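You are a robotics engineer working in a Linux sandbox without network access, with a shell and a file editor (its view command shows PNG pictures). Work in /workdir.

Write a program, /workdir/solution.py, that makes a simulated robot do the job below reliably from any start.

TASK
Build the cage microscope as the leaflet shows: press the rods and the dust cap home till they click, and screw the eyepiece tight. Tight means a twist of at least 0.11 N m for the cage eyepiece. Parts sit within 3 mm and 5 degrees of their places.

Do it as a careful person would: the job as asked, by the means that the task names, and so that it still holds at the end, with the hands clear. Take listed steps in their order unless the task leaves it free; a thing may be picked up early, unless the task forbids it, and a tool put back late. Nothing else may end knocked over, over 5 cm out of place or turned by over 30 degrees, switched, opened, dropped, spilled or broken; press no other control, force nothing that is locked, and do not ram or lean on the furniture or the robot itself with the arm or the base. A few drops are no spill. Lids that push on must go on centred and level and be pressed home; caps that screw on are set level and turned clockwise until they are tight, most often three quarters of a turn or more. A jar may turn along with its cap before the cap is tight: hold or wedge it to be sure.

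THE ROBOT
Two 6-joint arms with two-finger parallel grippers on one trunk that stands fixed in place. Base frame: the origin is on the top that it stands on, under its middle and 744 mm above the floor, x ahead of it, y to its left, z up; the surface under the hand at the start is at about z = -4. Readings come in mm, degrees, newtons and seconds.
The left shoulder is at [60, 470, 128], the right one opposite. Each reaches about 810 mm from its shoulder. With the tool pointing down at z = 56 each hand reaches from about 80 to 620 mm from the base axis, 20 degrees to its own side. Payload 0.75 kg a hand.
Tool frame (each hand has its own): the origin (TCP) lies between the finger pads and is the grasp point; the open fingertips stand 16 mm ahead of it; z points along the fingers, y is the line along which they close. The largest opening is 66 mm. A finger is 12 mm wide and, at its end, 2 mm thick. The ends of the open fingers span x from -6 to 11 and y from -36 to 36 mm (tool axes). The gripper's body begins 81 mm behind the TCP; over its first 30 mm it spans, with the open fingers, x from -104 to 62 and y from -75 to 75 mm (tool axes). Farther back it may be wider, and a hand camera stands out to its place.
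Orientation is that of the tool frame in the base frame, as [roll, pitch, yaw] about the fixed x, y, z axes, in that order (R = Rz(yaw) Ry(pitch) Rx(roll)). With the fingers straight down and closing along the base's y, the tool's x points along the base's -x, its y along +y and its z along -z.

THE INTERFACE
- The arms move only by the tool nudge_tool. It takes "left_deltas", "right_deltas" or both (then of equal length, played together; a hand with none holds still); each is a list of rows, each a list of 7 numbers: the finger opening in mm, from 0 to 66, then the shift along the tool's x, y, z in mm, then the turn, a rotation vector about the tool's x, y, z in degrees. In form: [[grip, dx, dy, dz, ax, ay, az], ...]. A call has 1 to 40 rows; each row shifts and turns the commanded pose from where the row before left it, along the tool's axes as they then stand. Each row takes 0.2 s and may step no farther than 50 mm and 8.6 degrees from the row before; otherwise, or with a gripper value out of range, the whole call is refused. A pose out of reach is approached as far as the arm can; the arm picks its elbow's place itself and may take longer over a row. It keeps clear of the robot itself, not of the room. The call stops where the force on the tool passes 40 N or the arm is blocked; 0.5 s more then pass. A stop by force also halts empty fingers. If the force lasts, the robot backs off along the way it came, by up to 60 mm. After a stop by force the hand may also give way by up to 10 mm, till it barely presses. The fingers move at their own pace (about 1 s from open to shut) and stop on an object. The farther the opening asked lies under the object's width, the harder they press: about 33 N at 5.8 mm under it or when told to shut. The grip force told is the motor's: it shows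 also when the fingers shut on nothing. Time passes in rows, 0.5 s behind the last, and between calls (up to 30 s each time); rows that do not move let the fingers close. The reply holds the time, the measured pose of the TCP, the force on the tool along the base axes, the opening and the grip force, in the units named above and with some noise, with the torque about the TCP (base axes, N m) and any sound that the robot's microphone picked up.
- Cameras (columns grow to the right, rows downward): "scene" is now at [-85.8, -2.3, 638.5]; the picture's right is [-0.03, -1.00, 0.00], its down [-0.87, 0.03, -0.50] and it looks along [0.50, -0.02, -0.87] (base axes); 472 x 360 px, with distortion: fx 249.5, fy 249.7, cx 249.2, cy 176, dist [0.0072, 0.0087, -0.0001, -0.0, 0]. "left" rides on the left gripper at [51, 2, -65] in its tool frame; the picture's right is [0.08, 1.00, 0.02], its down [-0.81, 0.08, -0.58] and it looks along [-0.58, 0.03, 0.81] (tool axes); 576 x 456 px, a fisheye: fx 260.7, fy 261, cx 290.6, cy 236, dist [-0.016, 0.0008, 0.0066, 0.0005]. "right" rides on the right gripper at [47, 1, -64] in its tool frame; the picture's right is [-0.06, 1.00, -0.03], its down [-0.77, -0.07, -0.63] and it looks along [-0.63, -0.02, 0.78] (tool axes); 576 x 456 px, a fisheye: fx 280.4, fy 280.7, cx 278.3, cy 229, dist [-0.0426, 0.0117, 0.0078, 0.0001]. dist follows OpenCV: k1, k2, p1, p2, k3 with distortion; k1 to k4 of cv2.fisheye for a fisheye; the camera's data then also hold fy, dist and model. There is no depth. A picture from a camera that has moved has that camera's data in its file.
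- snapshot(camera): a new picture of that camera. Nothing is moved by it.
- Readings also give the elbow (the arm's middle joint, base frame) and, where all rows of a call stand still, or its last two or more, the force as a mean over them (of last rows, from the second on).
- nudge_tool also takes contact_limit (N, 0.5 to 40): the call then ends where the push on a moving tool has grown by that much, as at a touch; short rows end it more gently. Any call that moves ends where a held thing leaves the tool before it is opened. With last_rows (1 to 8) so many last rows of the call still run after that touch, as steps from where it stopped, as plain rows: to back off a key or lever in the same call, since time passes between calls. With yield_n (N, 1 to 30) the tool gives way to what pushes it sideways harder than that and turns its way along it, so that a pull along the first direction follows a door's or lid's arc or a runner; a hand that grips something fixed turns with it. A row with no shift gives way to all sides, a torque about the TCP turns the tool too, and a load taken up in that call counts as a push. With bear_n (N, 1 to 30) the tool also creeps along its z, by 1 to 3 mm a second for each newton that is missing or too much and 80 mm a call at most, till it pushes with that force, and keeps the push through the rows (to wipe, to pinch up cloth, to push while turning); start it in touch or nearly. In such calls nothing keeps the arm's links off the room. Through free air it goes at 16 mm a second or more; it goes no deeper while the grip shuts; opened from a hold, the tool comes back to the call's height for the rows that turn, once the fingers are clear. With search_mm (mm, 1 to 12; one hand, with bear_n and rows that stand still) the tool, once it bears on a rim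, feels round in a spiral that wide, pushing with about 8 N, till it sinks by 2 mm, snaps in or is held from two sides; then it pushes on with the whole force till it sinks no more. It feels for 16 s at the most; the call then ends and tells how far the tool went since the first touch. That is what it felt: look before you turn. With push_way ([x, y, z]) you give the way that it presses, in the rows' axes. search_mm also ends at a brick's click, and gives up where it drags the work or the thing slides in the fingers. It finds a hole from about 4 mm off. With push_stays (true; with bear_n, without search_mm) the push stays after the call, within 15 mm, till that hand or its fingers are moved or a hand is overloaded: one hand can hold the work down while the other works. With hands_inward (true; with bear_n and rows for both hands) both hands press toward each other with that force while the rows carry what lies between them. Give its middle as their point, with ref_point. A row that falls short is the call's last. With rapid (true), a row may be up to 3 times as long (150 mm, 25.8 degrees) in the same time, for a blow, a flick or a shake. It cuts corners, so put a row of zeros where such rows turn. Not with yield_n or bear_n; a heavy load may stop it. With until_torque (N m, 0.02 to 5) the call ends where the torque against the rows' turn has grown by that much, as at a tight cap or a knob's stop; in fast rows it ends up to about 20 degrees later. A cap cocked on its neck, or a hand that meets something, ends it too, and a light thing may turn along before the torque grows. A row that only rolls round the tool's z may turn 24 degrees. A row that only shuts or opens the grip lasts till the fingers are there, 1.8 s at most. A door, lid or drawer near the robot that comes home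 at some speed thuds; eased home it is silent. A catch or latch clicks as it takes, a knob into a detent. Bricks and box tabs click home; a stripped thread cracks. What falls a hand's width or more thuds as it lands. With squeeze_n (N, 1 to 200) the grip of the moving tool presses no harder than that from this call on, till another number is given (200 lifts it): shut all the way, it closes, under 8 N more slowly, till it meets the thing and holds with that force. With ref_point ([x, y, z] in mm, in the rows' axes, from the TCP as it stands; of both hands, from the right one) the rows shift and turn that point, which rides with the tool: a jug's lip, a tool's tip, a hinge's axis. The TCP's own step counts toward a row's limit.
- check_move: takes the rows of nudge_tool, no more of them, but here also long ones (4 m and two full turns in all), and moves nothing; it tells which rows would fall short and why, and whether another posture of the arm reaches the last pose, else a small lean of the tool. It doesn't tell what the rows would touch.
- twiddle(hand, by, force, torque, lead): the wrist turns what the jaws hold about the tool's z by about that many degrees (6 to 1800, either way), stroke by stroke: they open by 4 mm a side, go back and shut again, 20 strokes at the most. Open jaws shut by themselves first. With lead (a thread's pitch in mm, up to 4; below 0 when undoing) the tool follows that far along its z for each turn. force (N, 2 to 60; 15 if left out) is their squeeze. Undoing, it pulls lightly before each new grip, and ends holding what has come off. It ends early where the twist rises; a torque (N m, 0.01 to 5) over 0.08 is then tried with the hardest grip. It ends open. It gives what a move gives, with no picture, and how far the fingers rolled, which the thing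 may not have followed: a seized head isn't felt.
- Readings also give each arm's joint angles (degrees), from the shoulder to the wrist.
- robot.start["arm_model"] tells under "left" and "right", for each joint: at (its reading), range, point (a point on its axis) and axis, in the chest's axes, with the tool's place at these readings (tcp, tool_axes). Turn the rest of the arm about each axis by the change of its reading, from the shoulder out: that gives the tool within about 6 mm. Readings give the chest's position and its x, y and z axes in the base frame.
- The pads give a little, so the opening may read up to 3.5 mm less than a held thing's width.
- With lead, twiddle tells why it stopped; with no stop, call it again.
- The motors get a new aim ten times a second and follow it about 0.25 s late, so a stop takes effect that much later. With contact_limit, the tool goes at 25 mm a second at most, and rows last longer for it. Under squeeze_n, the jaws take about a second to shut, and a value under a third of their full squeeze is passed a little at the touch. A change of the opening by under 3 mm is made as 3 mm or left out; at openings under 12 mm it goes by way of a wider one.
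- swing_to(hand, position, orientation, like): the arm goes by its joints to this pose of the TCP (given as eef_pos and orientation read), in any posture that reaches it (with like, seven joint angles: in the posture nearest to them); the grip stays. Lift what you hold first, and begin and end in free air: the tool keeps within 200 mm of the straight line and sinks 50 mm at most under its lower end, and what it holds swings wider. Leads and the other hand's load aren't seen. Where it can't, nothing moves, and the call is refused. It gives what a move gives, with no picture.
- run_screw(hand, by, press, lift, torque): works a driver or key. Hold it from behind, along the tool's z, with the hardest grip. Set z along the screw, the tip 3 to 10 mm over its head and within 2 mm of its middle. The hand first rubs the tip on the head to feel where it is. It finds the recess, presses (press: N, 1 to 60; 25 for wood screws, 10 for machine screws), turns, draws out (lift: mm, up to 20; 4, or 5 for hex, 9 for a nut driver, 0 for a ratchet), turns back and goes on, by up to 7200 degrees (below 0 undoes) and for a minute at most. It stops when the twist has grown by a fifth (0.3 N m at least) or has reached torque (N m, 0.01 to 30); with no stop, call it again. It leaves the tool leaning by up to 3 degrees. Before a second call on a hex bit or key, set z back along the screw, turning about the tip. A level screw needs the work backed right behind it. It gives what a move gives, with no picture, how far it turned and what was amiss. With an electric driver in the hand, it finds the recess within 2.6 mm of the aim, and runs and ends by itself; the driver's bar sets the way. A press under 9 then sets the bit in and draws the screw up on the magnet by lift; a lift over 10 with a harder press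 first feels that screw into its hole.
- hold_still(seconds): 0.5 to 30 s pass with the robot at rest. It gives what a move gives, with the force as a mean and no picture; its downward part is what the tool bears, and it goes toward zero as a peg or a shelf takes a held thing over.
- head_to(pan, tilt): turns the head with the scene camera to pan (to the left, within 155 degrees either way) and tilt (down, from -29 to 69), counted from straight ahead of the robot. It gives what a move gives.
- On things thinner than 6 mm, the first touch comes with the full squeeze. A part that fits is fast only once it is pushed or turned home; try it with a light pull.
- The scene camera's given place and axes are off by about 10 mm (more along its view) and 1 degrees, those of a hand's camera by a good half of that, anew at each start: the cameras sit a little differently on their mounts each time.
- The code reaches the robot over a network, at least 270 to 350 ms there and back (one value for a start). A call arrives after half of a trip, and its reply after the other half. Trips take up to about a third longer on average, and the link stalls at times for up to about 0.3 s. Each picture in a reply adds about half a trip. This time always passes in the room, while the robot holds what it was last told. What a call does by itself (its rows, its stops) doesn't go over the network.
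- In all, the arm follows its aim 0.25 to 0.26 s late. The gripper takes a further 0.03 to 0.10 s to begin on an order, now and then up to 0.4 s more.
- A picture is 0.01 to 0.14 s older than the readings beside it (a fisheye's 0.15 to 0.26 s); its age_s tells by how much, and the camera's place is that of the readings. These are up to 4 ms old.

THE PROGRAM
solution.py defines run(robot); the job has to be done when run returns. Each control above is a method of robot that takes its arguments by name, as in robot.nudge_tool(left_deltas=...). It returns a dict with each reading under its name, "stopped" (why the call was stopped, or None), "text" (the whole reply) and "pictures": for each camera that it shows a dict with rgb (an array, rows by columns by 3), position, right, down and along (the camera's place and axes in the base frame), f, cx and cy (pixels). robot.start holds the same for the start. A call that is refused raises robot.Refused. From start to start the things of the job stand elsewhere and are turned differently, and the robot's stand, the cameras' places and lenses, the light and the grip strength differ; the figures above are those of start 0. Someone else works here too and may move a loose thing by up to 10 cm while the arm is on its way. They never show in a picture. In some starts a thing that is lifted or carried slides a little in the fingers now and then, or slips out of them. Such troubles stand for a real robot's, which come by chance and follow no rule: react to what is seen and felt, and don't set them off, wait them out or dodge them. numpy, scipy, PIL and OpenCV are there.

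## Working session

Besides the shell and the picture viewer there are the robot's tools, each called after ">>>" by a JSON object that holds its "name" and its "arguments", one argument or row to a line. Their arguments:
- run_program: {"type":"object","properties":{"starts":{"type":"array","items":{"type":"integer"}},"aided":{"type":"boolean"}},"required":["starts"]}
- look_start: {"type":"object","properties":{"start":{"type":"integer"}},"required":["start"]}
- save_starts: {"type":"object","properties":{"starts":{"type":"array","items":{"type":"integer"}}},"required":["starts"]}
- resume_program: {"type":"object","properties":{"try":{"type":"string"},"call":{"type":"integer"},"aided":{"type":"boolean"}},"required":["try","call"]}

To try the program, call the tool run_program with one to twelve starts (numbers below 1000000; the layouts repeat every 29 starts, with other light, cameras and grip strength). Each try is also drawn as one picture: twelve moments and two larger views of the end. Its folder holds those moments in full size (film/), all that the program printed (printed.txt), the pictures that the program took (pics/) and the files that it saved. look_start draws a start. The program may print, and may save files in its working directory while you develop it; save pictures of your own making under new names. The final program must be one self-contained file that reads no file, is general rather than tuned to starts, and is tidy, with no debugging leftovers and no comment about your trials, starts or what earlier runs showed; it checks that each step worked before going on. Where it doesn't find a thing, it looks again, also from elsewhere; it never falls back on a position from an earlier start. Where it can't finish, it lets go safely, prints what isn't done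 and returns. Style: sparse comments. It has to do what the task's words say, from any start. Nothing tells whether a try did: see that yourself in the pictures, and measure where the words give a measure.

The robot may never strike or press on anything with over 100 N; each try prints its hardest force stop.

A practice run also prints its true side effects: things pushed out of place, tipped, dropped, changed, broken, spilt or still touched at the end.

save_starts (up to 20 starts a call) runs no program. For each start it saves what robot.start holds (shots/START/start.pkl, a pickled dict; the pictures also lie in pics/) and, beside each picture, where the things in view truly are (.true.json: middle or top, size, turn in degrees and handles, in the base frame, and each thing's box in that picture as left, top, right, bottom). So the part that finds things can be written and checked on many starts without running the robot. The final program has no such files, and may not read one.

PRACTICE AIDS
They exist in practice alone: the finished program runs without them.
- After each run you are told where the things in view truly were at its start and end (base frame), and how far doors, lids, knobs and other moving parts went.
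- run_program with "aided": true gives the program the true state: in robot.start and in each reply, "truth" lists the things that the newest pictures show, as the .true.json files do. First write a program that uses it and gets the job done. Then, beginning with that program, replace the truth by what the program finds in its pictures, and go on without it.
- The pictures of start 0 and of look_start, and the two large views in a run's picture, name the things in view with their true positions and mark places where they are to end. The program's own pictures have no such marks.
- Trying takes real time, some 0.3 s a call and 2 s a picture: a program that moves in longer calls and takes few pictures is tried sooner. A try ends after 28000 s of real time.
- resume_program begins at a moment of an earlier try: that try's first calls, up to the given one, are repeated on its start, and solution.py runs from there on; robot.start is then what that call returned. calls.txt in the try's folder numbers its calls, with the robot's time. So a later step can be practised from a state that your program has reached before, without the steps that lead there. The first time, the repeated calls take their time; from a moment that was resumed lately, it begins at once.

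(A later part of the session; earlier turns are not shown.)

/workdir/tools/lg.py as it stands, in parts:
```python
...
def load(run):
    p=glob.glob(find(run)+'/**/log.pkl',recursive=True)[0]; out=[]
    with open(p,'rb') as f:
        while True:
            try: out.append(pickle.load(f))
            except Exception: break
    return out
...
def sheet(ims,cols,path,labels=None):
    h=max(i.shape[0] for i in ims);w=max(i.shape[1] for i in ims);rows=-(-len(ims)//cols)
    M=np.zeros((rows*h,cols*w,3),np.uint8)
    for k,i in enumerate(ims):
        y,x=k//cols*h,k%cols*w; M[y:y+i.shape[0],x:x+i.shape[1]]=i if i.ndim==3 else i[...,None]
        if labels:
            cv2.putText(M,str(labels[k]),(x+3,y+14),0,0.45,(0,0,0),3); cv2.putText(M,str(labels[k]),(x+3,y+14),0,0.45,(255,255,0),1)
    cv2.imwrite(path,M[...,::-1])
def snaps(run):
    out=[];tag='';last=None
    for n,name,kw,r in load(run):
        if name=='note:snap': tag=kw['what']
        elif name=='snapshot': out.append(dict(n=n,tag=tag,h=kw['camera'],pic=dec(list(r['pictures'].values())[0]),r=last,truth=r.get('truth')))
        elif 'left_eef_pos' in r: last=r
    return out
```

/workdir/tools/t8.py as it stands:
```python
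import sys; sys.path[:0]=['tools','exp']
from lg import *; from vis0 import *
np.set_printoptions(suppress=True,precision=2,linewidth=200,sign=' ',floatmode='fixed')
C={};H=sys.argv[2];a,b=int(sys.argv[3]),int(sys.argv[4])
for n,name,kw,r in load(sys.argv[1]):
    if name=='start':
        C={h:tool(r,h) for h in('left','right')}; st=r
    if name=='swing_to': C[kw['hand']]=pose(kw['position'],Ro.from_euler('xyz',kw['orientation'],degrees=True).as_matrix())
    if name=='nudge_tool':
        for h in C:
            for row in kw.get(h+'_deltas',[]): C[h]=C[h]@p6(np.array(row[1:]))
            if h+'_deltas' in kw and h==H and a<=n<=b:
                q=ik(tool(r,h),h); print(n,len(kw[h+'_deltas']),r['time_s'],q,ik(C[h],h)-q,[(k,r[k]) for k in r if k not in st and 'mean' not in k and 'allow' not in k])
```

```bash
cd /workdir; grep -n snapshot runs/010*/calls.txt | tail -12 | tr '\n' ' '; echo; python3 tools/t8.py 10 left 270 293 | cut -c1-112;  python3 tools/t8.py 10 left 168 186 | cut -c1-112
```

```text
192:192 294.7 s snapshot 194:194 297.0 s snapshot 196:196 300.0 s snapshot 198:198 303.7 s snapshot 247:247 372.2 s snapshot 249:249 374.5 s snapshot 251:251 377.6 s snapshot 253:253 380.9 s snapshot 294:294 440.2 s snapshot 296:296 442.5 s snapshot 298:298 445.5 s snapshot 300:300 448.9 s snapshot 
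270 9 407.1 [-43.35  21.88  74.99 -35.25  56.34  63.24] [-0.37 -2.44 -0.32 -0.40 -0.20 -0.09] [('stops so far', 
271 12 410.3 [-34.41  49.37  17.31   3.75 112.95  18.49] [ 0.18  1.13 -4.54  0.02  2.37 -0.21] [('stops so far',
272 8 412.8 [-34.59  50.39  43.33   3.68  86.20  18.50] [-0.24 -1.30  1.06 -0.10 -0.46  0.32] [('stops so far', 
273 7 415.1 [-34.58  51.94  46.63   3.68  81.26  18.49] [ 0.38 -1.63  1.61  0.02 -0.57  0.32] [('stops so far', 
274 2 416.3 [-34.61  52.01  46.20   3.77  81.57  18.57] [ 0.36 -2.59  1.30 -0.07 -0.89  0.24] [('stops so far', 
275 2 417.5 [-34.61  52.03  45.45   3.76  81.98  18.61] [ 0.38 -2.59  1.83 -0.06 -1.30  0.21] [('stops so far', 
276 2 418.8 [-34.52  52.10  45.31   3.63  81.35  18.77] [ 0.36 -2.60  1.66  0.07 -0.66  0.04] [('stops so far', 
277 2 420.1 [-34.52  51.98  46.57   3.65  81.48  18.78] [ 0.35 -3.00  1.24  0.05 -0.80  0.04] [('stops so far', 
278 2 421.3 [-34.52  51.95  46.18   3.70  81.77  18.79] [-0.00 -3.01  1.26 -0.01 -1.08  0.03] [('stops so far', 
279 2 422.6 [-34.54  52.04  45.80   3.73  81.84  18.77] [ 0.02 -3.09  1.45 -0.03 -1.15  0.05] [('stops so far', 
280 2 423.8 [-34.54  52.04  45.80   3.73  81.84  18.77] [ 0.00 -3.20  1.50 -0.03 -1.15  0.05] [('stops so far', 
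281 2 425.1 [-34.52  52.02  45.84   3.67  81.95  18.81] [-0.02 -3.34  1.59  0.03 -1.26  0.01] [('stops so far', 
282 2 426.3 [-34.52  52.02  45.84   3.67  81.95  18.81] [ 0.00 -3.42  1.59  0.03 -1.26  0.01] [('stops so far', 
283 2 427.6 [-34.52  52.03  45.64   3.70  82.23  18.72] [ 0.00 -3.58  1.90 -0.00 -1.55  0.10] [('stops so far', 
284 2 428.8 [-34.51  52.34  45.94   3.77  81.48  18.77] [-0.01 -1.69  1.43 -0.07 -0.80  0.05] [('stops so far', 
285 2 430.0 [-34.61  52.42  45.84   3.71  81.64  18.78] [-0.19 -2.88  1.88 -0.01 -0.95  0.03] [('stops so far', 
286 2 431.3 [-34.63  52.37  45.97   3.71  81.56  18.77] [ 0.37 -2.90  1.70 -0.01 -0.88  0.05] [('stops so far', 
287 2 432.5 [-34.63  52.30  46.28   3.71  81.32  18.75] [ 0.43 -3.02  1.59 -0.01 -0.64  0.07] [('stops so far', 
288 2 433.7 [-34.50  52.10  47.16   3.62  80.99  18.77] [ 0.36 -3.10  1.09  0.08 -0.30  0.05] [('stops so far', 
289 2 435.0 [-34.48  51.58  47.50   3.62  80.84  18.88] [-0.02 -2.91  0.70  0.08 -0.16 -0.06] [('stops so far', 
290 2 436.2 [-34.49  51.54  47.93   3.62  80.45  18.85] [ 0.01 -2.64  0.21  0.08  0.23 -0.03] [('stops so far', 
291 2 437.4 [-34.49  51.19  48.20   3.68  80.41  18.83] [ 0.01 -2.66  0.26  0.01  0.27 -0.01] [('stops so far', 
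292 2 438.6 [-34.48  51.26  47.52   3.65  81.56  18.81] [-0.01 -2.52  0.93  0.05 -0.88  0.00] [('stops so far', 
293 2 439.9 [-34.48  52.59  45.64   3.64  81.48  18.82] [-0.00 -1.58  0.73  0.06 -0.79  0.00] [('stops so far', 
169 20 264.6 [-35.62  27.80  68.13 -41.71  56.77  67.95] [-0.15 -0.91 -0.75 -0.20 -0.10  0.30] [('stops so far',
170 8 267.1 [-35.47  37.92  81.42 -57.47  42.57  92.36] [ 0.34 -1.11  1.04 -1.23 -0.32  1.34] [('stops so far', 
171 7 269.3 [-35.48  41.31  82.18 -61.90  40.85  98.15] [ 0.21 -1.16  1.10 -1.03 -0.37  1.18] [('stops so far', 
172 2 270.5 [-35.50  41.30  82.24 -62.52  40.41  98.76] [ 0.34 -2.11  0.48 -0.40  0.07  0.57] [('stops so far', 
173 2 271.7 [-35.46  41.35  82.62 -62.77  40.42  99.23] [ 0.31 -2.45  0.62 -0.15  0.06  0.10] [('stops so far', 
174 2 272.9 [-35.48  41.27  82.70 -61.77  40.65  98.35] [ 0.02 -2.51  0.54 -1.15 -0.18  0.98] [('stops so far', 
175 2 274.2 [-35.46  41.32  82.51 -62.05  40.88  98.48] [-0.02 -2.64  0.47 -0.87 -0.40  0.85] [('stops so far', 
176 2 275.4 [-35.49  41.33  82.47 -62.41  40.56  98.84] [ 0.35 -2.71  0.58 -0.51 -0.08  0.49] [('stops so far', 
177 2 276.6 [-35.48  40.99  82.73 -62.49  40.62  98.85] [ 0.36 -2.64  0.70 -0.44 -0.14  0.48] [('stops so far', 
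178 2 277.9 [-35.31  40.98  82.76 -62.85  40.62  99.37] [ 0.27 -1.24  0.47 -0.08 -0.14 -0.04] [('stops so far', 
179 2 279.1 [-35.39  40.96  82.96 -62.43  40.36  98.99] [-0.26 -1.23  0.50 -0.50  0.12  0.34] [('stops so far', 
180 2 280.4 [-35.38  40.99  82.93 -62.55  40.49  99.09] [-0.38 -1.28  0.35 -0.37 -0.01  0.24] [('stops so far', 
181 2 281.7 [-35.37  40.99  82.93 -62.71  40.50  99.21] [-0.40 -1.25  0.44 -0.21 -0.02  0.11] [('stops so far', 
182 2 282.9 [-35.45  40.99  82.91 -62.17  40.75  98.89] [-0.37 -1.25  0.62 -0.75 -0.28  0.43] [('stops so far', 
183 2 284.1 [-35.39  40.95  82.98 -62.32  40.85  98.92] [ 0.24 -1.20  0.44 -0.60 -0.37  0.41] [('stops so far', 
184 2 285.4 [-35.38  41.36  82.70 -62.46  40.68  98.90] [-0.02 -0.86 -0.25 -0.47 -0.20  0.42] [('stops so far', 
185 2 286.6 [-35.44  41.42  82.60 -62.67  40.23  98.86] [-0.24 -2.27  0.37 -0.25  0.25  0.47] [('stops so far', 
186 2 287.9 [-35.54  41.40  82.60 -61.99  40.44  98.42] [-0.23 -2.56  0.78 -0.94  0.03  0.91] [('stops so far', 
```

```bash
cd /workdir && ls -la && ls src exp tools runs && cat src/a_base.py src/b_arm.py
```

```text
total 56
drwxr-xr-x 10 agent agent  4096 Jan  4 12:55 .
drwxr-xr-x 22 root  root   4096 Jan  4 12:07 ..
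drwxr-xr-x  2 agent agent  4096 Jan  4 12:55 exp
drwxr-xr-x  2 agent agent  4096 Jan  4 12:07 pics
drwxr-xr-x 16 agent agent  4096 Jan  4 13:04 runs
drwxr-xr-x 42 agent agent  4096 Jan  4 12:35 shots
-rw-r--r--  1 agent agent 11474 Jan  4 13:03 solution.py
drwxr-xr-x  2 agent agent  4096 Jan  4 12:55 src
drwxr-xr-x  3 agent agent  4096 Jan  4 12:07 start0
drwxr-xr-x  2 agent agent  4096 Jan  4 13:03 tools
drwxr-xr-x  2 agent agent  4096 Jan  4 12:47 v
exp:
cal0.py
dev.py
e1.py
e2.py
e3.py
e4.py
e5.py
lib0.py
vis0.py

runs:
002_start1
004_start0
005_start0
006_start0
006_start29
007_start0
008_start0
008_start1
008_start2
008_start3
008_start4
008_start5
009_start0
010_start0

src:
a_base.py
b_arm.py

tools:
lg.py
scale.py
survey.py
t1.py
t2.py
t3.py
t4.py
t5.py
t6.py
t7.py
t8.py
"""Builds the cage microscope with two arms, guided by the hand cameras."""
import cv2
import numpy as np
from numpy.linalg import inv, norm
from scipy import ndimage
from scipy.spatial import ConvexHull
from scipy.spatial.transform import Rotation


class Trouble(Exception):
    """A step did not work out."""


# ---------------------------------------------------------------- geometry

def rot(x=0., y=0., z=0.):
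    T = np.eye(4)
    T[:3, :3] = cv2.Rodrigues(np.radians([x, y, z]))[0]
    return T


def shift(x=0., y=0., z=0.):
    T = np.eye(4)
    T[:3, 3] = x, y, z
    return T


def motion(v):
    return shift(*v[:3]) @ rot(*v[3:6])


def turn_of(T):
    return Rotation.from_matrix(T[:3, :3]).as_rotvec(degrees=True)


def apply(T, points):
    return np.asarray(points) @ T[:3, :3].T + T[:3, 3]


def between(A, B, t):
    T = A @ rot(*turn_of(inv(A) @ B) * t)
    T[:3, 3] = A[:3, 3] + t * (B[:3, 3] - A[:3, 3])
    return T


def heading(v):
    return np.degrees(np.arctan2(v[1], v[0]))


def wrap(angle, period=360):
    return (angle + period / 2) % period - period / 2


def grid(*axes):
    return np.stack(np.meshgrid(*axes, indexing='ij'), -1)
# ---------------------------------------------------------------- arms

UPPER, FORE, HAND, CRANK = 305.93, 300., 199.75, 11.31
LOW = np.array([-170, -100, 7, -168, 14, -168])
HIGH = np.array([170, 67, 150, 168, 121, 168])
STIFFNESS = np.array([4., 6.8, 7.2, 2.4, 2.4, 1.])  # N m per degree
OPEN = 66.


def links(q):
    """Frames of elbow, wrist and tool, seen from the shoulder."""
    elbow = rot(z=q[0]) @ rot(y=q[1] + CRANK) @ shift(z=UPPER)
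    wrist = elbow @ rot(y=q[2] - CRANK) @ shift(z=FORE)
    return elbow, wrist, wrist @ rot(z=q[3]) @ rot(y=q[4]) @ rot(z=q[5]) @ shift(z=HAND)


def joints(T):
    w = T[:3, 3] - HAND * T[:3, 2]
    bend = np.arccos(np.clip((w @ w - UPPER ** 2 - FORE ** 2) / (2 * UPPER * FORE), -1, 1))
    lift = np.arctan2(np.hypot(*w[:2]), w[2]) - np.arctan2(FORE * np.sin(bend), UPPER + FORE * np.cos(bend))
    M = (rot(z=heading(w)) @ rot(y=np.degrees(lift + bend))).T @ T
    wrist = np.arctan2(M[1, 2], M[0, 2]), np.arccos(np.clip(M[2, 2], -1, 1)), np.arctan2(M[2, 1], -M[2, 0])
    return np.degrees([0, lift, bend, *wrist]) + [heading(w), -CRANK, CRANK, 0, 0, 0]


def sag_and_friction(q):
    """Degrees by which the command has to lead each joint: against gravity, and to move it."""
    upper, fore = np.sin(np.radians([q[1] + CRANK, q[1] + q[2]]))
    R = rot(y=q[1] + q[2]) @ rot(z=q[3])
    hand = np.cross((R @ rot(y=q[4]))[:3, 2], [0, 0, -1])
    elbow = fore + .2 * hand[1]
    shoulder = 1.3 * upper + elbow
    sag = -np.array([0, .64 * shoulder, .58 * elbow, .4 * hand @ R[:3, 2], .35 * hand @ R[:3, 1], 0])
    return sag, np.array([.31, .1 + .34 * max(shoulder, .6), .47, .12, .11, .23])


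class Arm:
    """One arm. Poses are in the table's frame, corrected by the calibration in `errors`."""

    # shoulder place and tilt, joint offsets, camera place and turn
    SPREAD = np.array([2, 2, 6, .4, .4, 2, 1, 1, 3, 3, 2, 4, 4, 4, .8, .8, .8])

    def __init__(self, robot, side):
        self.robot, self.side = robot, side
        self.sign = 1 if side == 'left' else -1
        self.shoulder = np.array([60., 470 * self.sign, 128])
        self.errors = np.zeros(len(self.SPREAD))
        self.read(robot.start)
        self.aim, self.grip = self.q.copy(), self.opening
        self.bracket = inv(shift(*self.shoulder) @ links(self.q)[2]) @ camera_pose(robot.start['pictures'][side])

    def read(self, reply):
        T = shift(*(reply[self.side + '_eef_pos'] - self.shoulder))
        T[:3, :3] = Rotation.from_euler('xyz', reply[self.side + '_orientation'], degrees=True).as_matrix()
        self.q, self.reply = joints(T), reply
        self.opening = reply[self.side + '_opening']
        self.force = np.array(reply.get(self.side + '_mean force', reply[self.side + '_contact_force']))

    def mount(self):
        return shift(*(self.shoulder + self.errors[:3] + [0, 0, 4])) @ rot(*self.errors[3:5])

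    def pose(self, q=None):
        return self.mount() @ links((self.q if q is None else q) + self.errors[5:11])[2]

    def eye(self):
        return shift(*self.errors[11:14]) @ self.bracket @ rot(*self.errors[14:])

    def solve(self, T):
        return joints(inv(self.mount()) @ T) - self.errors[5:11]

    def reaches(self, T, margin=0):
        q = self.solve(T)
        return bool((q > LOW + margin).all() and (q < HIGH - margin).all())

    def jacobian(self, q, point):
        """Millimetres that a point of the tool moves for a degree of each joint."""
        here = apply(self.pose(q), point)
        return np.array([apply(self.pose(q + .01 * e), point) - here for e in np.eye(6)]).T / .01

    def send(self, aims, wait=1, **options):
        rows, last = [], self.aim
        for aim in aims:
            step = inv(links(last)[2]) @ links(aim)[2]
            n = int(max(norm(step[:3, 3]) / 45, norm(turn_of(step)) / 8, abs(aim - last).max() / 12)) + 1
            way = [links(q)[2] for q in np.linspace(last, aim, n + 1)]
            steps = [inv(A) @ B for A, B in zip(way, way[1:])]
            rows += [[float(v) for v in (self.grip, *D[:3, 3], *turn_of(D))] for D in steps]
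            last = aim
        rows += [[float(self.grip), 0, 0, 0, 0, 0, 0]] * wait
        self.aim = last.copy()
        for i in range(0, len(rows), 40):
            self.read(self.robot.nudge_tool(**{self.side + '_deltas': rows[i:i + 40]}, **options))
            if self.reply['stopped']:
                self.aim = self.q + sag_and_friction(self.q)[0]
                raise Trouble(self.reply['stopped'])

    def swing(self, q):
        """Goes to a posture by an absolute command, which also tells where the command stands."""
        aim = q + sag_and_friction(q)[0]
        T = shift(*self.shoulder) @ links(aim)[2]
        angles = Rotation.from_matrix(T[:3, :3]).as_euler('xyz', degrees=True)
        like = np.insert(aim * [-self.sign, 1, 1, -self.sign, 1, -self.sign], 2, 0)
        self.read(self.robot.swing_to(hand=self.side, position=T[:3, 3].tolist(), orientation=angles.tolist(),
                                      like=like.tolist()))
        self.aim = aim

    def follow(self, way, wait=1, **options):
        aims, last = [], self.q
        for q in way:
            sag, friction = sag_and_friction(q)
            aims.append(q + sag + friction * np.clip((q - last) / .08, -1, 1))
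            last = np.clip(last, q - .08, q + .08)
        self.send(aims, wait, **options)

    def line(self, T, step=12., start=None):
        A = self.pose() if start is None else start
        n = int(max(norm(T[:3, 3] - A[:3, 3]) / step, norm(turn_of(inv(A) @ T)) / 5)) + 1
        return [np.clip(self.solve(between(A, T, (i + 1) / n)), LOW - 3, HIGH + 2) for i in range(n)]

    def move(self, T, step=12., wait=1):
        self.follow(self.line(T, step), wait)

    def set_grip(self, opening, **options):
        self.grip = float(np.clip(opening, 0, OPEN))
        self.send([], 2, **options)

    def settle(self, T, point=(0, 0, 12), within=.5, height=1., tries=12):
        """Brings a point of the tool to its place in spite of the joints' sticking."""
        goal, urge = apply(T, point), np.zeros(3)
        for _ in range(tries):
            miss = goal - apply(self.pose(), point)
            if norm(miss[:2]) < within and abs(miss[2]) < height:
                break
            J = self.jacobian(self.q, point)[:, :3]
            options = []
            for used in ([0], [1], [2], [0, 1], [0, 2], [1, 2], [0, 1, 2]):
                weight = np.array([1 / within, 1 / within, 1 / height])
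                step = np.zeros(3)
                step[used] = np.linalg.lstsq(J[:, used] * weight[:, None], miss * weight)[0]
                options.append((norm((miss - J @ step) * weight) ** 2 + .4 * len(used), step))
            step = min(options, key=lambda o: o[0])[1]
            sag, friction = sag_and_friction(self.q)
            before, way = self.q, np.sign(step)
            urge = np.where(urge * way > 0, urge, 0)
            self.send([np.r_[(before + sag)[:3] + step + way * friction[:3] * .85 + urge, self.aim[3:]]], 1)
            stuck = (self.q - before)[:3] * way < .3 * abs(step)
            urge = np.where(stuck, urge + way * [.06, .15, .12], urge * .5)
        return norm((goal - apply(self.pose(), point))[:2])
```

```bash
cd /workdir && cat exp/dev.py exp/cal0.py exp/vis0.py tools/lg.py && cat exp/e5.py
```

```text
import pickle, time, traceback
np.set_printoptions(suppress=True,precision=2,linewidth=200)
class Log:
    def __init__(s, robot):
        s.r=robot; s.start=robot.start; s.Refused=robot.Refused; s.n=0; s.last=robot.start
        s.f=open('log.pkl','wb'); s.dump('start',{},robot.start)
    def dump(s,name,kw,rep):
        rep=dict(rep)
        rep['pictures']={c:{**p,'rgb':cv2.imencode('.png',p['rgb'])[1]} for c,p in rep.get('pictures',{}).items()}
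        pickle.dump((s.n,name,kw,rep),s.f); s.f.flush()
    def note(s,tag,**kw): pickle.dump((s.n,'note:'+tag,kw,{}),s.f); s.f.flush()
    def __getattr__(s,name):
        def call(**kw):
            rep=getattr(s.r,name)(**kw); s.n+=1; s.last=rep; s.dump(name,kw,rep); return rep
        return call
def camera_pose(p):
    U,_,V=np.linalg.svd(np.array([p['right'],p['down'],p['along']]).T); T=shift(*p['position']); T[:3,:3]=U@V; return T
def tool_at(p,az,lean,d=12): return shift(*p)@rot(z=az)@rot(y=180-lean)@shift(-2,0,-d)
def setup(robot):
    robot=Log(robot); L=Arm(robot,'left'); R=Arm(robot,'right')
    R.errors=np.array([-.8,.3,3.6,-.43,.06, 2.1,.47,-.03,-3.67,-3.01,1.7,-4.14,4.65,-4.44,-.3,1.26,-1.81])
    L.errors=np.array([1.8,1.1,0,-.1,0, 1.31,-.27,.47,-3.59,-.13,-.8,2.38,-1.73,-.28,-.06,-.57,.64])
    return robot,L,R
def jmove(A,T):
    assert A.reaches(T),(A.solve(T))
    q=A.solve(T); A.follow(np.linspace(A.q,q,int(abs(q-A.q).max()/6)+2)[1:])
def home(A): A.swing(A.solve(tool_at([330,470*A.sign,280],0,0)))
def snap(A,tag):
    A.robot.note('snap',what=tag,T=A.pose(),eye=A.eye()); return A.robot.snapshot(camera=A.side)
def tr(robot,name): return [(t['centre'],t['yaw'],t['tilt']) for t in robot.last['truth'] if t['name']==name]
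import numpy as np, cv2
from scipy.spatial.transform import Rotation as Ro
from scipy.optimize import least_squares
def rot(v): return cv2.Rodrigues(np.radians(np.asarray(v,float)))[0]
def rvec(R): return Ro.from_matrix(R).as_rotvec(degrees=True)
def pose(p=(0,0,0),R=None):
    T=np.eye(4); T[:3,3]=p
    if R is not None: T[:3,:3]=R
    return T
def p6(x): return pose(x[:3],rot(x[3:6]))
inv=np.linalg.inv
def ap(T,P): return np.asarray(P)@T[:3,:3].T+T[:3,3]
def tool(r,h): return pose(r[h+'_eef_pos'],Ro.from_euler('xyz',r[h+'_orientation'],degrees=True).as_matrix())
class Pic:
    def __init__(s,p):
        s.rgb=p['rgb']; s.f=np.array([p['f'],p['fy']]); s.c=np.array([p['cx'],p['cy']]); s.k=np.array(p['dist']); s.fish=p['model']=='fisheye'
        U,_,V=np.linalg.svd(np.array([p['right'],p['down'],p['along']]).T); s.T=pose(p['position'],U@V)
        s.img=cv2.GaussianBlur(np.sqrt(s.rgb.astype(np.float32)+4)*16,(0,0),0.7)
    def proj(s,P):
        P=np.asarray(P,float)
        if s.fish:
            r=np.hypot(P[...,0],P[...,1])+1e-9; t=np.arctan2(r,P[...,2]); t2=t*t;k=s.k
            g=t*(1+t2*(k[0]+t2*(k[1]+t2*(k[2]+t2*k[3]))))/r
        else:
            z=np.maximum(P[...,2],1e-3); r2=(P[...,0]**2+P[...,1]**2)/z**2; g=(1+r2*(s.k[0]+r2*s.k[1]))/z
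        return P[...,:2]*g[...,None]*s.f+s.c
    def ray(s,uv):
        x=(np.asarray(uv,float)-s.c)/s.f; d=np.linalg.norm(x,axis=-1,keepdims=True)+1e-12; t=d.copy();k=s.k
        for _ in range(12):
            t2=t*t; t=d/(1+t2*(k[0]+t2*(k[1]+(t2*(k[2]+t2*k[3]) if s.fish else 0))))
        if not s.fish: t=np.arctan(t)
        return np.concatenate([x/d*np.sin(t),np.cos(t)],-1)
    def at(s,uv,img=None):
        uv=np.asarray(uv,np.float32)
        return cv2.remap(s.img if img is None else img,uv[...,0],uv[...,1],cv2.INTER_CUBIC,borderMode=cv2.BORDER_REPLICATE)
    def plane(s,T,xs,ys,z=0,img=None):
        X,Y=np.meshgrid(xs,ys); return s.at(s.proj(ap(T,np.stack([X,Y,X*0+z],-1))),s.rgb if img is None else img)
def fk(q,h):
    sg=1 if h=='right' else -1
    R=rot([0,0,q[0]]); P=np.array([60,-470*sg,128.])
    R=R@rot([0,q[1]+11.31,0]); P=P+R@[0,0,305.93]
    R=R@rot([0,q[2]-11.31,0]); P=P+R@[0,0,300]
    R=R@rot([0,0,q[3]])@rot([0,q[4],0])@rot([0,0,q[5]]); P=P+R@[0,0,199.75]
    return pose(P,R)
def joints(r,h):
    q=r[h+'_joint angles']; sg=1 if h=='right' else -1
    return np.array([sg*q[0],q[1],q[3],sg*q[4],q[5],sg*q[6]])
def ik(T,h):
    sg=1 if h=='right' else -1
    w=T[:3,3]-199.75*T[:3,2]-[60,-470*sg,128.]; r=np.hypot(w[0],w[1]); d=np.linalg.norm(w); a,b=305.93,300
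    q0=np.degrees(np.arctan2(w[1],w[0])); e=np.arccos(np.clip((d*d-a*a-b*b)/(2*a*b),-1,1))
    sh=np.degrees(np.arctan2(r,w[2])-np.arctan2(b*np.sin(e),a+b*np.cos(e))); e=np.degrees(e)
    M=(rot([0,0,q0])@rot([0,sh+e,0])).T@T[:3,:3]
    return np.r_[q0,sh-11.31,e+11.31,np.degrees([np.arctan2(M[1,2],M[0,2]),np.arccos(np.clip(M[2,2],-1,1)),np.arctan2(M[2,1],-M[2,0])])]
def circ(r,z,n=32,c=(0,0)):
    a=np.arange(n)*2*np.pi/n
    return np.c_[c[0]+r*np.cos(a),c[1]+r*np.sin(a),a*0+z],np.c_[-np.sin(a),np.cos(a),a*0]
def rect(a,b,z,n=14):
    t=np.linspace(-.92,.92,n);o=t*0+1
    P=np.vstack([np.c_[a*o,b*t],np.c_[-a*t,b*o],np.c_[-a*o,-b*t],np.c_[a*t,-b*o]])
    D=np.repeat([[0,1,0],[-1,0,0],[0,-1,0],[1,0,0]],n,0)
    return np.c_[P,np.full(len(P),z)],D.astype(float)
def cat(L): return np.vstack([a for a,b in L]),np.vstack([b for a,b in L])
def normals(pic,T,P,D):
    uv=pic.proj(ap(T,P)); t=pic.proj(ap(T,P+.1*D))-uv; t/=np.linalg.norm(t,axis=1)[:,None]+1e-9
    return uv,np.c_[t[:,1],-t[:,0]]
def edges(pic,T,P,D,rng,mask=None):
    uv,n=normals(pic,T,P,D); s=np.arange(-rng-1,rng+1.01,.25); t=np.c_[-n[:,1],n[:,0]]
    pr=sum(pic.at(uv[:,None]+n[:,None]*s[None,:,None]+k*t[:,None]) for k in (-1,0,1))/3
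    g=np.linalg.norm(pr[:,4:]-pr[:,:-4],axis=2); s=s[2:-2]
    k=np.argmax(g[:,1:-1]*np.exp(-.5*(s[1:-1]/rng)**2),1)+1; i=np.arange(len(k))
    a,b,c=g[i,k-1],g[i,k],g[i,k+1]; off=s[k]+np.clip(.25*(a-c)/(2*(a-2*b+c)-1e-6),-.5,.5)
    ok=(b>4)&(abs(off)<rng)&(uv>3).all(1)&(uv<[572,452]).all(1)
    if mask is not None: ok&=mask[np.clip(uv[:,1].astype(int),0,455),np.clip(uv[:,0].astype(int),0,575)]
    return uv+n*off[:,None],n,ok
def jac(q,h):
    T=fk(q,h); J=[]
    for e in np.eye(6):
        U=fk(q+e*1e-3,h); J.append(np.r_[U[:3,3]-T[:3,3],rvec(U[:3,:3]@T[:3,:3].T)]/1e-3)
    return np.array(J).T
import pickle,cv2,numpy as np,glob,os
def find(run):
    if os.path.isdir(str(run)): return run
    return sorted(glob.glob(f'/workdir/runs/{int(run):03d}_*'))[0]
def load(run):
    p=glob.glob(find(run)+'/**/log.pkl',recursive=True)[0]; out=[]
    with open(p,'rb') as f:
        while True:
            try: out.append(pickle.load(f))
            except Exception: break
    return out
def dec(p): 
    return {**p,'rgb':cv2.imdecode(p['rgb'],1)} if p['rgb'].ndim<3 else p
def sheet(ims,cols,path,labels=None):
    h=max(i.shape[0] for i in ims);w=max(i.shape[1] for i in ims);rows=-(-len(ims)//cols)
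    M=np.zeros((rows*h,cols*w,3),np.uint8)
    for k,i in enumerate(ims):
        y,x=k//cols*h,k%cols*w; M[y:y+i.shape[0],x:x+i.shape[1]]=i if i.ndim==3 else i[...,None]
        if labels:
            cv2.putText(M,str(labels[k]),(x+3,y+14),0,0.45,(0,0,0),3); cv2.putText(M,str(labels[k]),(x+3,y+14),0,0.45,(255,255,0),1)
    cv2.imwrite(path,M[...,::-1])
def snaps(run):
    out=[];tag='';last=None
    for n,name,kw,r in load(run):
        if name=='note:snap': tag=kw['what']
        elif name=='snapshot': out.append(dict(n=n,tag=tag,h=kw['camera'],pic=dec(list(r['pictures'].values())[0]),r=last,truth=r.get('truth')))
        elif 'left_eef_pos' in r: last=r
    return out
def run(robot):
    robot,L,R=setup(robot); th=robot.start['truth']
    home(L);home(R)
    for name,A,az,lean,z in (('lamp puck',R,-30,35,18),('target cell',R,110,40,12),('long spacer tube',R,80,50,20),('dust cap',R,75,40,9),('head plate',R,32,20,5),('cage plate',R,85,0,4),('short spacer tube',L,-85,50,13),('objective cell',L,-90,45,12),('cage eyepiece',L,-51,0,13)):
      try:
        t=[t for t in th if t['name']==name][0]; c=t['centre']; T=tool_at([c[0],c[1],z],az,lean)
        print('==',name,A.solve(T))
        A.grip=66
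        jmove(A,shift(z=190)@T); A.move(shift(z=35)@T,25); A.move(shift(z=3)@T,6); n=robot.n; e=A.settle(T,within=.35,tries=20); print('settle',e,robot.n-n,turn_of(inv(T)@A.pose()))
        snap(A,name+' open')
        A.set_grip(0); print('opening',A.opening,t['size'],tr(robot,name)); snap(A,name+' shut')
        A.move(shift(z=80)@T); snap(A,name+' up'); print(tr(robot,name),A.pose()[:3,3]-T[:3,3])
        U=tool_at([c[0],c[1],150],az,abs(lean-35)); jmove(A,U); snap(A,name+' tilted'); print(tr(robot,name))
        jmove(A,shift(z=80)@T); A.move(shift(z=3)@T);n=robot.n; e=A.settle(shift(z=2)@T,within=.35,tries=20); print('settle',e,robot.n-n)
        A.move(T); A.set_grip(66); A.move(shift(z=190)@T,25); print(tr(robot,name))
        if name=='cage plate': home(R)
      except Exception: traceback.print_exc()
```

View /workdir/start0/pics/000_scene.png

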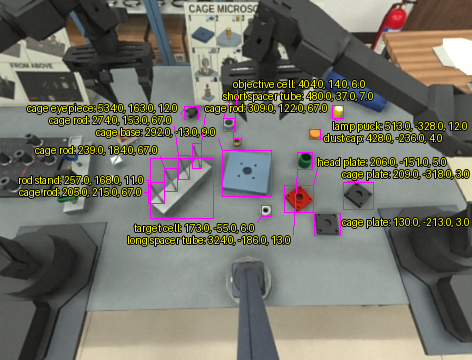

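```bash
cd /workdir && ls v runs/010_start0 shots/0 shots/0/pics && cat shots/0/pics/*scene*.true.json | head -c 5000; cat tools/survey.py; python3 -c "
import pickle
s=pickle.load(open('shots/0/start.pkl','rb'))
print(s.keys()); print({k:v for k,v in s['pictures']['scene'].items() if k!='rgb'})"
```

```text
runs/010_start0:
calls.txt
film
film.png
log.pkl
pics
printed.txt
solution.py

shots/0:
pics
start.pkl

shots/0/pics:
000_left.json
000_left.png
000_left.true.json
000_right.json
000_right.png
000_right.true.json
000_scene.json
000_scene.png
000_scene.true.json

v:
a.png
b.png
cal.pkl
{"time_s": 0.0, "things": [{"name": "cage base", "centre": [292.0, -13.0, 9.0], "size": [124.0, 124.0, 25.0], "yaw": 78.0, "tilt": 0, "foot_top_z": [-4.0, 21.0], "box": [222, 150, 271, 196]}, {"name": "lamp puck", "centre": [513.0, -328.0, 12.0], "size": [26.0, 26.0, 31.0], "yaw": 165.0, "tilt": 0, "foot_top_z": [-4.0, 28.0], "box": [332, 105, 343, 118]}, {"name": "cage plate", "centre": [130.0, -213.0, 3.0], "size": [56.0, 56.0, 12.0], "yaw": 85.0, "tilt": 0, "foot_top_z": [-4.0, 9.0], "box": [314, 213, 340, 235]}, {"name": "target cell", "centre": [173.0, -55.0, 6.0], "size": [26.0, 26.0, 19.0], "yaw": 25.0, "tilt": 0, "foot_top_z": [-4.0, 15.0], "box": [261, 205, 271, 216]}, {"name": "short spacer tube", "centre": [480.0, 37.0, 7.0], "size": [37.0, 37.0, 21.0], "yaw": -81.0, "tilt": 0, "foot_top_z": [-4.0, 17.0], "box": [223, 118, 235, 131]}, {"name": "cage plate", "centre": [209.0, -318.0, 3.0], "size": [56.0, 56.0, 12.0], "yaw": 131.0, "tilt": 0, "foot_top_z": [-4.0, 9.0], "box": [343, 182, 373, 209]}, {"name": "objective cell", "centre": [404.0, 14.0, 6.0], "size": [26.0, 26.0, 19.0], "yaw": -140.0, "tilt": 0, "foot_top_z": [-4.0, 15.0], "box": [233, 138, 241, 147]}, {"name": "long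 spacer tube", "centre": [324.0, -186.0, 13.0], "size": [37.0, 37.0, 33.0], "yaw": -116.0, "tilt": 0, "foot_top_z": [-4.0, 30.0], "box": [297, 152, 312, 169]}, {"name": "head plate", "centre": [206.0, -151.0, 5.0], "size": [56.0, 56.0, 18.0], "yaw": 122.0, "tilt": 0, "foot_top_z": [-4.0, 14.0], "box": [284, 185, 313, 212]}, {"name": "cage rod", "centre": [205.0, 215.0, 67.0], "size": [6.0, 6.0, 133.0], "yaw": -163.0, "tilt": 0, "foot_top_z": [1.0, 133.0], "box": [148, 182, 164, 203]}, {"name": "cage rod", "centre": [239.0, 184.0, 67.0], "size": [6.0, 6.0, 133.0], "yaw": 69.0, "tilt": 0, "foot_top_z": [1.0, 133.0], "box": [164, 168, 177, 191]}, {"name": "cage rod", "centre": [274.0, 153.0, 67.0], "size": [6.0, 6.0, 133.0], "yaw": 59.0, "tilt": 0, "foot_top_z": [1.0, 133.0], "box": [178, 155, 189, 179]}, {"name": "cage rod", "centre": [309.0, 122.0, 67.0], "size": [6.0, 6.0, 133.0], "yaw": 88.0, "tilt": 0, "foot_top_z": [1.0, 133.0], "box": [192, 143, 201, 168]}, {"name": "cage eyepiece", "centre": [534.0, 163.0, 12.0], "size": [31.0, 31.0, 41.0], "yaw": -51.0, "tilt": 90, "foot_top_z": [-4.0, 28.0], "box": [184, 106, 198, 119]}, {"name": "dust cap", "centre": [428.0, -236.0, 4.0], "size": [32.0, 32.0, 15.0], "yaw": 103.0, "tilt": 0, "foot_top_z": [-4.0, 11.0], "box": [309, 129, 320, 139]}, {"name": "rod stand", "centre": [257.0, 168.0, 11.0], "size": [52.0, 181.0, 29.0], "yaw": -132.0, "tilt": 0, "foot_top_z": [-4.0, 25.0], "box": [150, 158, 213, 218]}]}import json,pickle,numpy as np,cv2
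T={}
for s in range(40):
    th={}
    for c in ('scene','left','right'):
        for t in json.load(open(f'shots/{s}/pics/000_{c}.true.json'))['things']:
            th[(t['name'],tuple(t['centre']))]=t
    T[s]=list(th.values())
names=sorted({t['name'] for s in T for t in T[s]})
for n in names:
    print('==',n)
    if n=='cage rod':
        print({(tuple(t['size']),t['tilt']) for s in T for t in T[s] if t['name']==n}); continue
    print('  sizes',sorted({(tuple(t['size']),t['tilt']) for s in T for t in T[s] if t['name']==n}))
    print('  ',' '.join(f"{s}:({t['centre'][0]:.0f},{t['centre'][1]:.0f}"+(f",{t['yaw']:.0f})" if n in('cage base','rod stand','cage eyepiece') else ')') for s in list(range(29))+[29,30] for t in T[s] if t['name']==n))
print({k for s in T for t in T[s] for k in t})
dict_keys(['stopped', 'text', 'time_s', 'left_eef_pos', 'left_orientation', 'left_contact_force', 'left_wrist_torque', 'left_opening', 'left_gripper_force', 'left_joint angles', 'left_elbow', 'right_eef_pos', 'right_orientation', 'right_contact_force', 'right_wrist_torque', 'right_opening', 'right_gripper_force', 'right_joint angles', 'right_elbow', 'chest position', 'chest axes', 'head pan, tilt', 'pictures', 'arm_model'])
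{'position': array([-85.8,  -2.3, 638.5]), 'right': array([-0.0316, -0.9995,  0.    ]), 'down': array([-0.8653,  0.0274, -0.5005]), 'along': array([ 0.5003, -0.0158, -0.8657]), 'f': 249.5, 'cx': 249.2, 'cy': 176.0, 'fy': 249.7, 'dist': array([ 0.0072,  0.0087, -0.0001, -0.    ,  0.    ]), 'model': 'radial', 'age_s': 0.038}
```

```bash
cd /workdir && cat > tools/sh.py <<'EOF'
import sys; sys.path.insert(0,'/workdir/tools')
from lg import *
run=sys.argv[1]; S=snaps(run)
if len(sys.argv)==2:
    print([(i,s['n'],s['h'][0],s['tag']) for i,s in enumerate(S)])
else:
    idx=eval('['+sys.argv[2]+']'); cols=int(sys.argv[3]) if len(sys.argv)>3 else 3; k=float(sys.argv[4]) if len(sys.argv)>4 else 1
    sheet([cv2.resize(S[i]['pic']['rgb'],None,fx=k,fy=k,interpolation=cv2.INTER_AREA if k<1 else cv2.INTER_CUBIC) for i in idx],cols,'/workdir/v/a.png',[f"{i} {S[i]['tag']}" for i in idx])
EOF
python3 tools/sh.py 10; python3 tools/sh.py 5; python3 tools/sh.py 9; python3 tools/sh.py 10 0,1,2,4,5,6,8,9,10
```

```text
[(0, 12, 'r', 'lamp puck open'), (1, 14, 'r', 'lamp puck shut'), (2, 16, 'r', 'lamp puck up'), (3, 18, 'r', 'lamp puck tilted'), (4, 51, 'r', 'target cell open'), (5, 53, 'r', 'target cell shut'), (6, 55, 'r', 'target cell up'), (7, 57, 'r', 'target cell tilted'), (8, 76, 'r', 'long spacer tube open'), (9, 78, 'r', 'long spacer tube shut'), (10, 80, 'r', 'long spacer tube up'), (11, 82, 'r', 'long spacer tube tilted'), (12, 117, 'r', 'dust cap open'), (13, 119, 'r', 'dust cap shut'), (14, 121, 'r', 'dust cap up'), (15, 123, 'r', 'dust cap tilted'), (16, 192, 'l', 'short spacer tube open'), (17, 194, 'l', 'short spacer tube shut'), (18, 196, 'l', 'short spacer tube up'), (19, 198, 'l', 'short spacer tube tilted'), (20, 247, 'l', 'objective cell open'), (21, 249, 'l', 'objective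 cell shut'), (22, 251, 'l', 'objective cell up'), (23, 253, 'l', 'objective cell tilted'), (24, 294, 'l', 'cage eyepiece open'), (25, 296, 'l', 'cage eyepiece shut'), (26, 298, 'l', 'cage eyepiece up'), (27, 300, 'l', 'cage eyepiece tilted')]
[(0, 4, 'r', 'grip66'), (1, 6, 'r', 'grip50'), (2, 8, 'r', 'grip35'), (3, 10, 'r', 'grip20'), (4, 12, 'r', 'grip12'), (5, 14, 'r', 'grip6'), (6, 16, 'r', 'grip0'), (7, 18, 'r', 'grip66'), (8, 20, 's', 'grip66'), (9, 24, 'r', 'cage base'), (10, 26, 'r', 'cage base'), (11, 31, 'r', 'lamp puck'), (12, 33, 'r', 'lamp puck'), (13, 38, 'r', 'cage plate'), (14, 40, 'r', 'cage plate'), (15, 45, 'r', 'target cell'), (16, 47, 'r', 'target cell'), (17, 52, 'l', 'short spacer tube'), (18, 54, 'l', 'short spacer tube'), (19, 59, 'r', 'cage plate'), (20, 61, 'r', 'cage plate'), (21, 66, 'l', 'objective cell'), (22, 68, 'l', 'objective cell'), (23, 73, 'r', 'long spacer tube'), (24, 75, 'r', 'long spacer tube'), (25, 80, 'r', 'head plate'), (26, 82, 'r', 'head plate'), (27, 88, 'l', 'cage eyepiece'), (28, 90, 'l', 'cage eyepiece'), (29, 92, 'l', 'cage eyepiece'), (30, 94, 'l', 'cage eyepiece'), (31, 96, 'l', 'cage eyepiece'), (32, 98, 'l', 'cage eyepiece'), (33, 103, 'r', 'dust cap'), (34, 105, 'r', 'dust cap'), (35, 110, 'r', 'leaflet'), (36, 112, 'r', 'leaflet'), (37, 116, 'l', 'rod'), (38, 118, 'l', 'rod')]
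[(0, 26, 'r', 'lamp puck open'), (1, 28, 'r', 'lamp puck shut'), (2, 30, 'r', 'lamp puck up'), (3, 32, 'r', 'lamp puck tilted'), (4, 81, 'r', 'target cell open'), (5, 83, 'r', 'target cell shut'), (6, 85, 'r', 'target cell up'), (7, 87, 'r', 'target cell tilted'), (8, 136, 'r', 'long spacer tube open'), (9, 138, 'r', 'long spacer tube shut'), (10, 140, 'r', 'long spacer tube up'), (11, 142, 'r', 'long spacer tube tilted'), (12, 191, 'r', 'dust cap open'), (13, 193, 'r', 'dust cap shut'), (14, 195, 'r', 'dust cap up'), (15, 197, 'r', 'dust cap tilted'), (16, 246, 'r', 'head plate open'), (17, 248, 'r', 'head plate shut'), (18, 250, 'r', 'head plate up'), (19, 252, 'r', 'head plate tilted'), (20, 301, 'r', 'cage plate open'), (21, 303, 'r', 'cage plate shut'), (22, 305, 'r', 'cage plate up'), (23, 307, 'r', 'cage plate tilted'), (24, 331, 'l', 'short spacer tube open'), (25, 333, 'l', 'short spacer tube shut'), (26, 335, 'l', 'short spacer tube up'), (27, 337, 'l', 'short spacer tube tilted'), (28, 386, 'l', 'objective cell open'), (29, 388, 'l', 'objective cell shut'), (30, 390, 'l', 'objective cell up'), (31, 392, 'l', 'objective cell tilted'), (32, 441, 'l', 'cage eyepiece open'), (33, 443, 'l', 'cage eyepiece shut'), (34, 445, 'l', 'cage eyepiece up')]
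```

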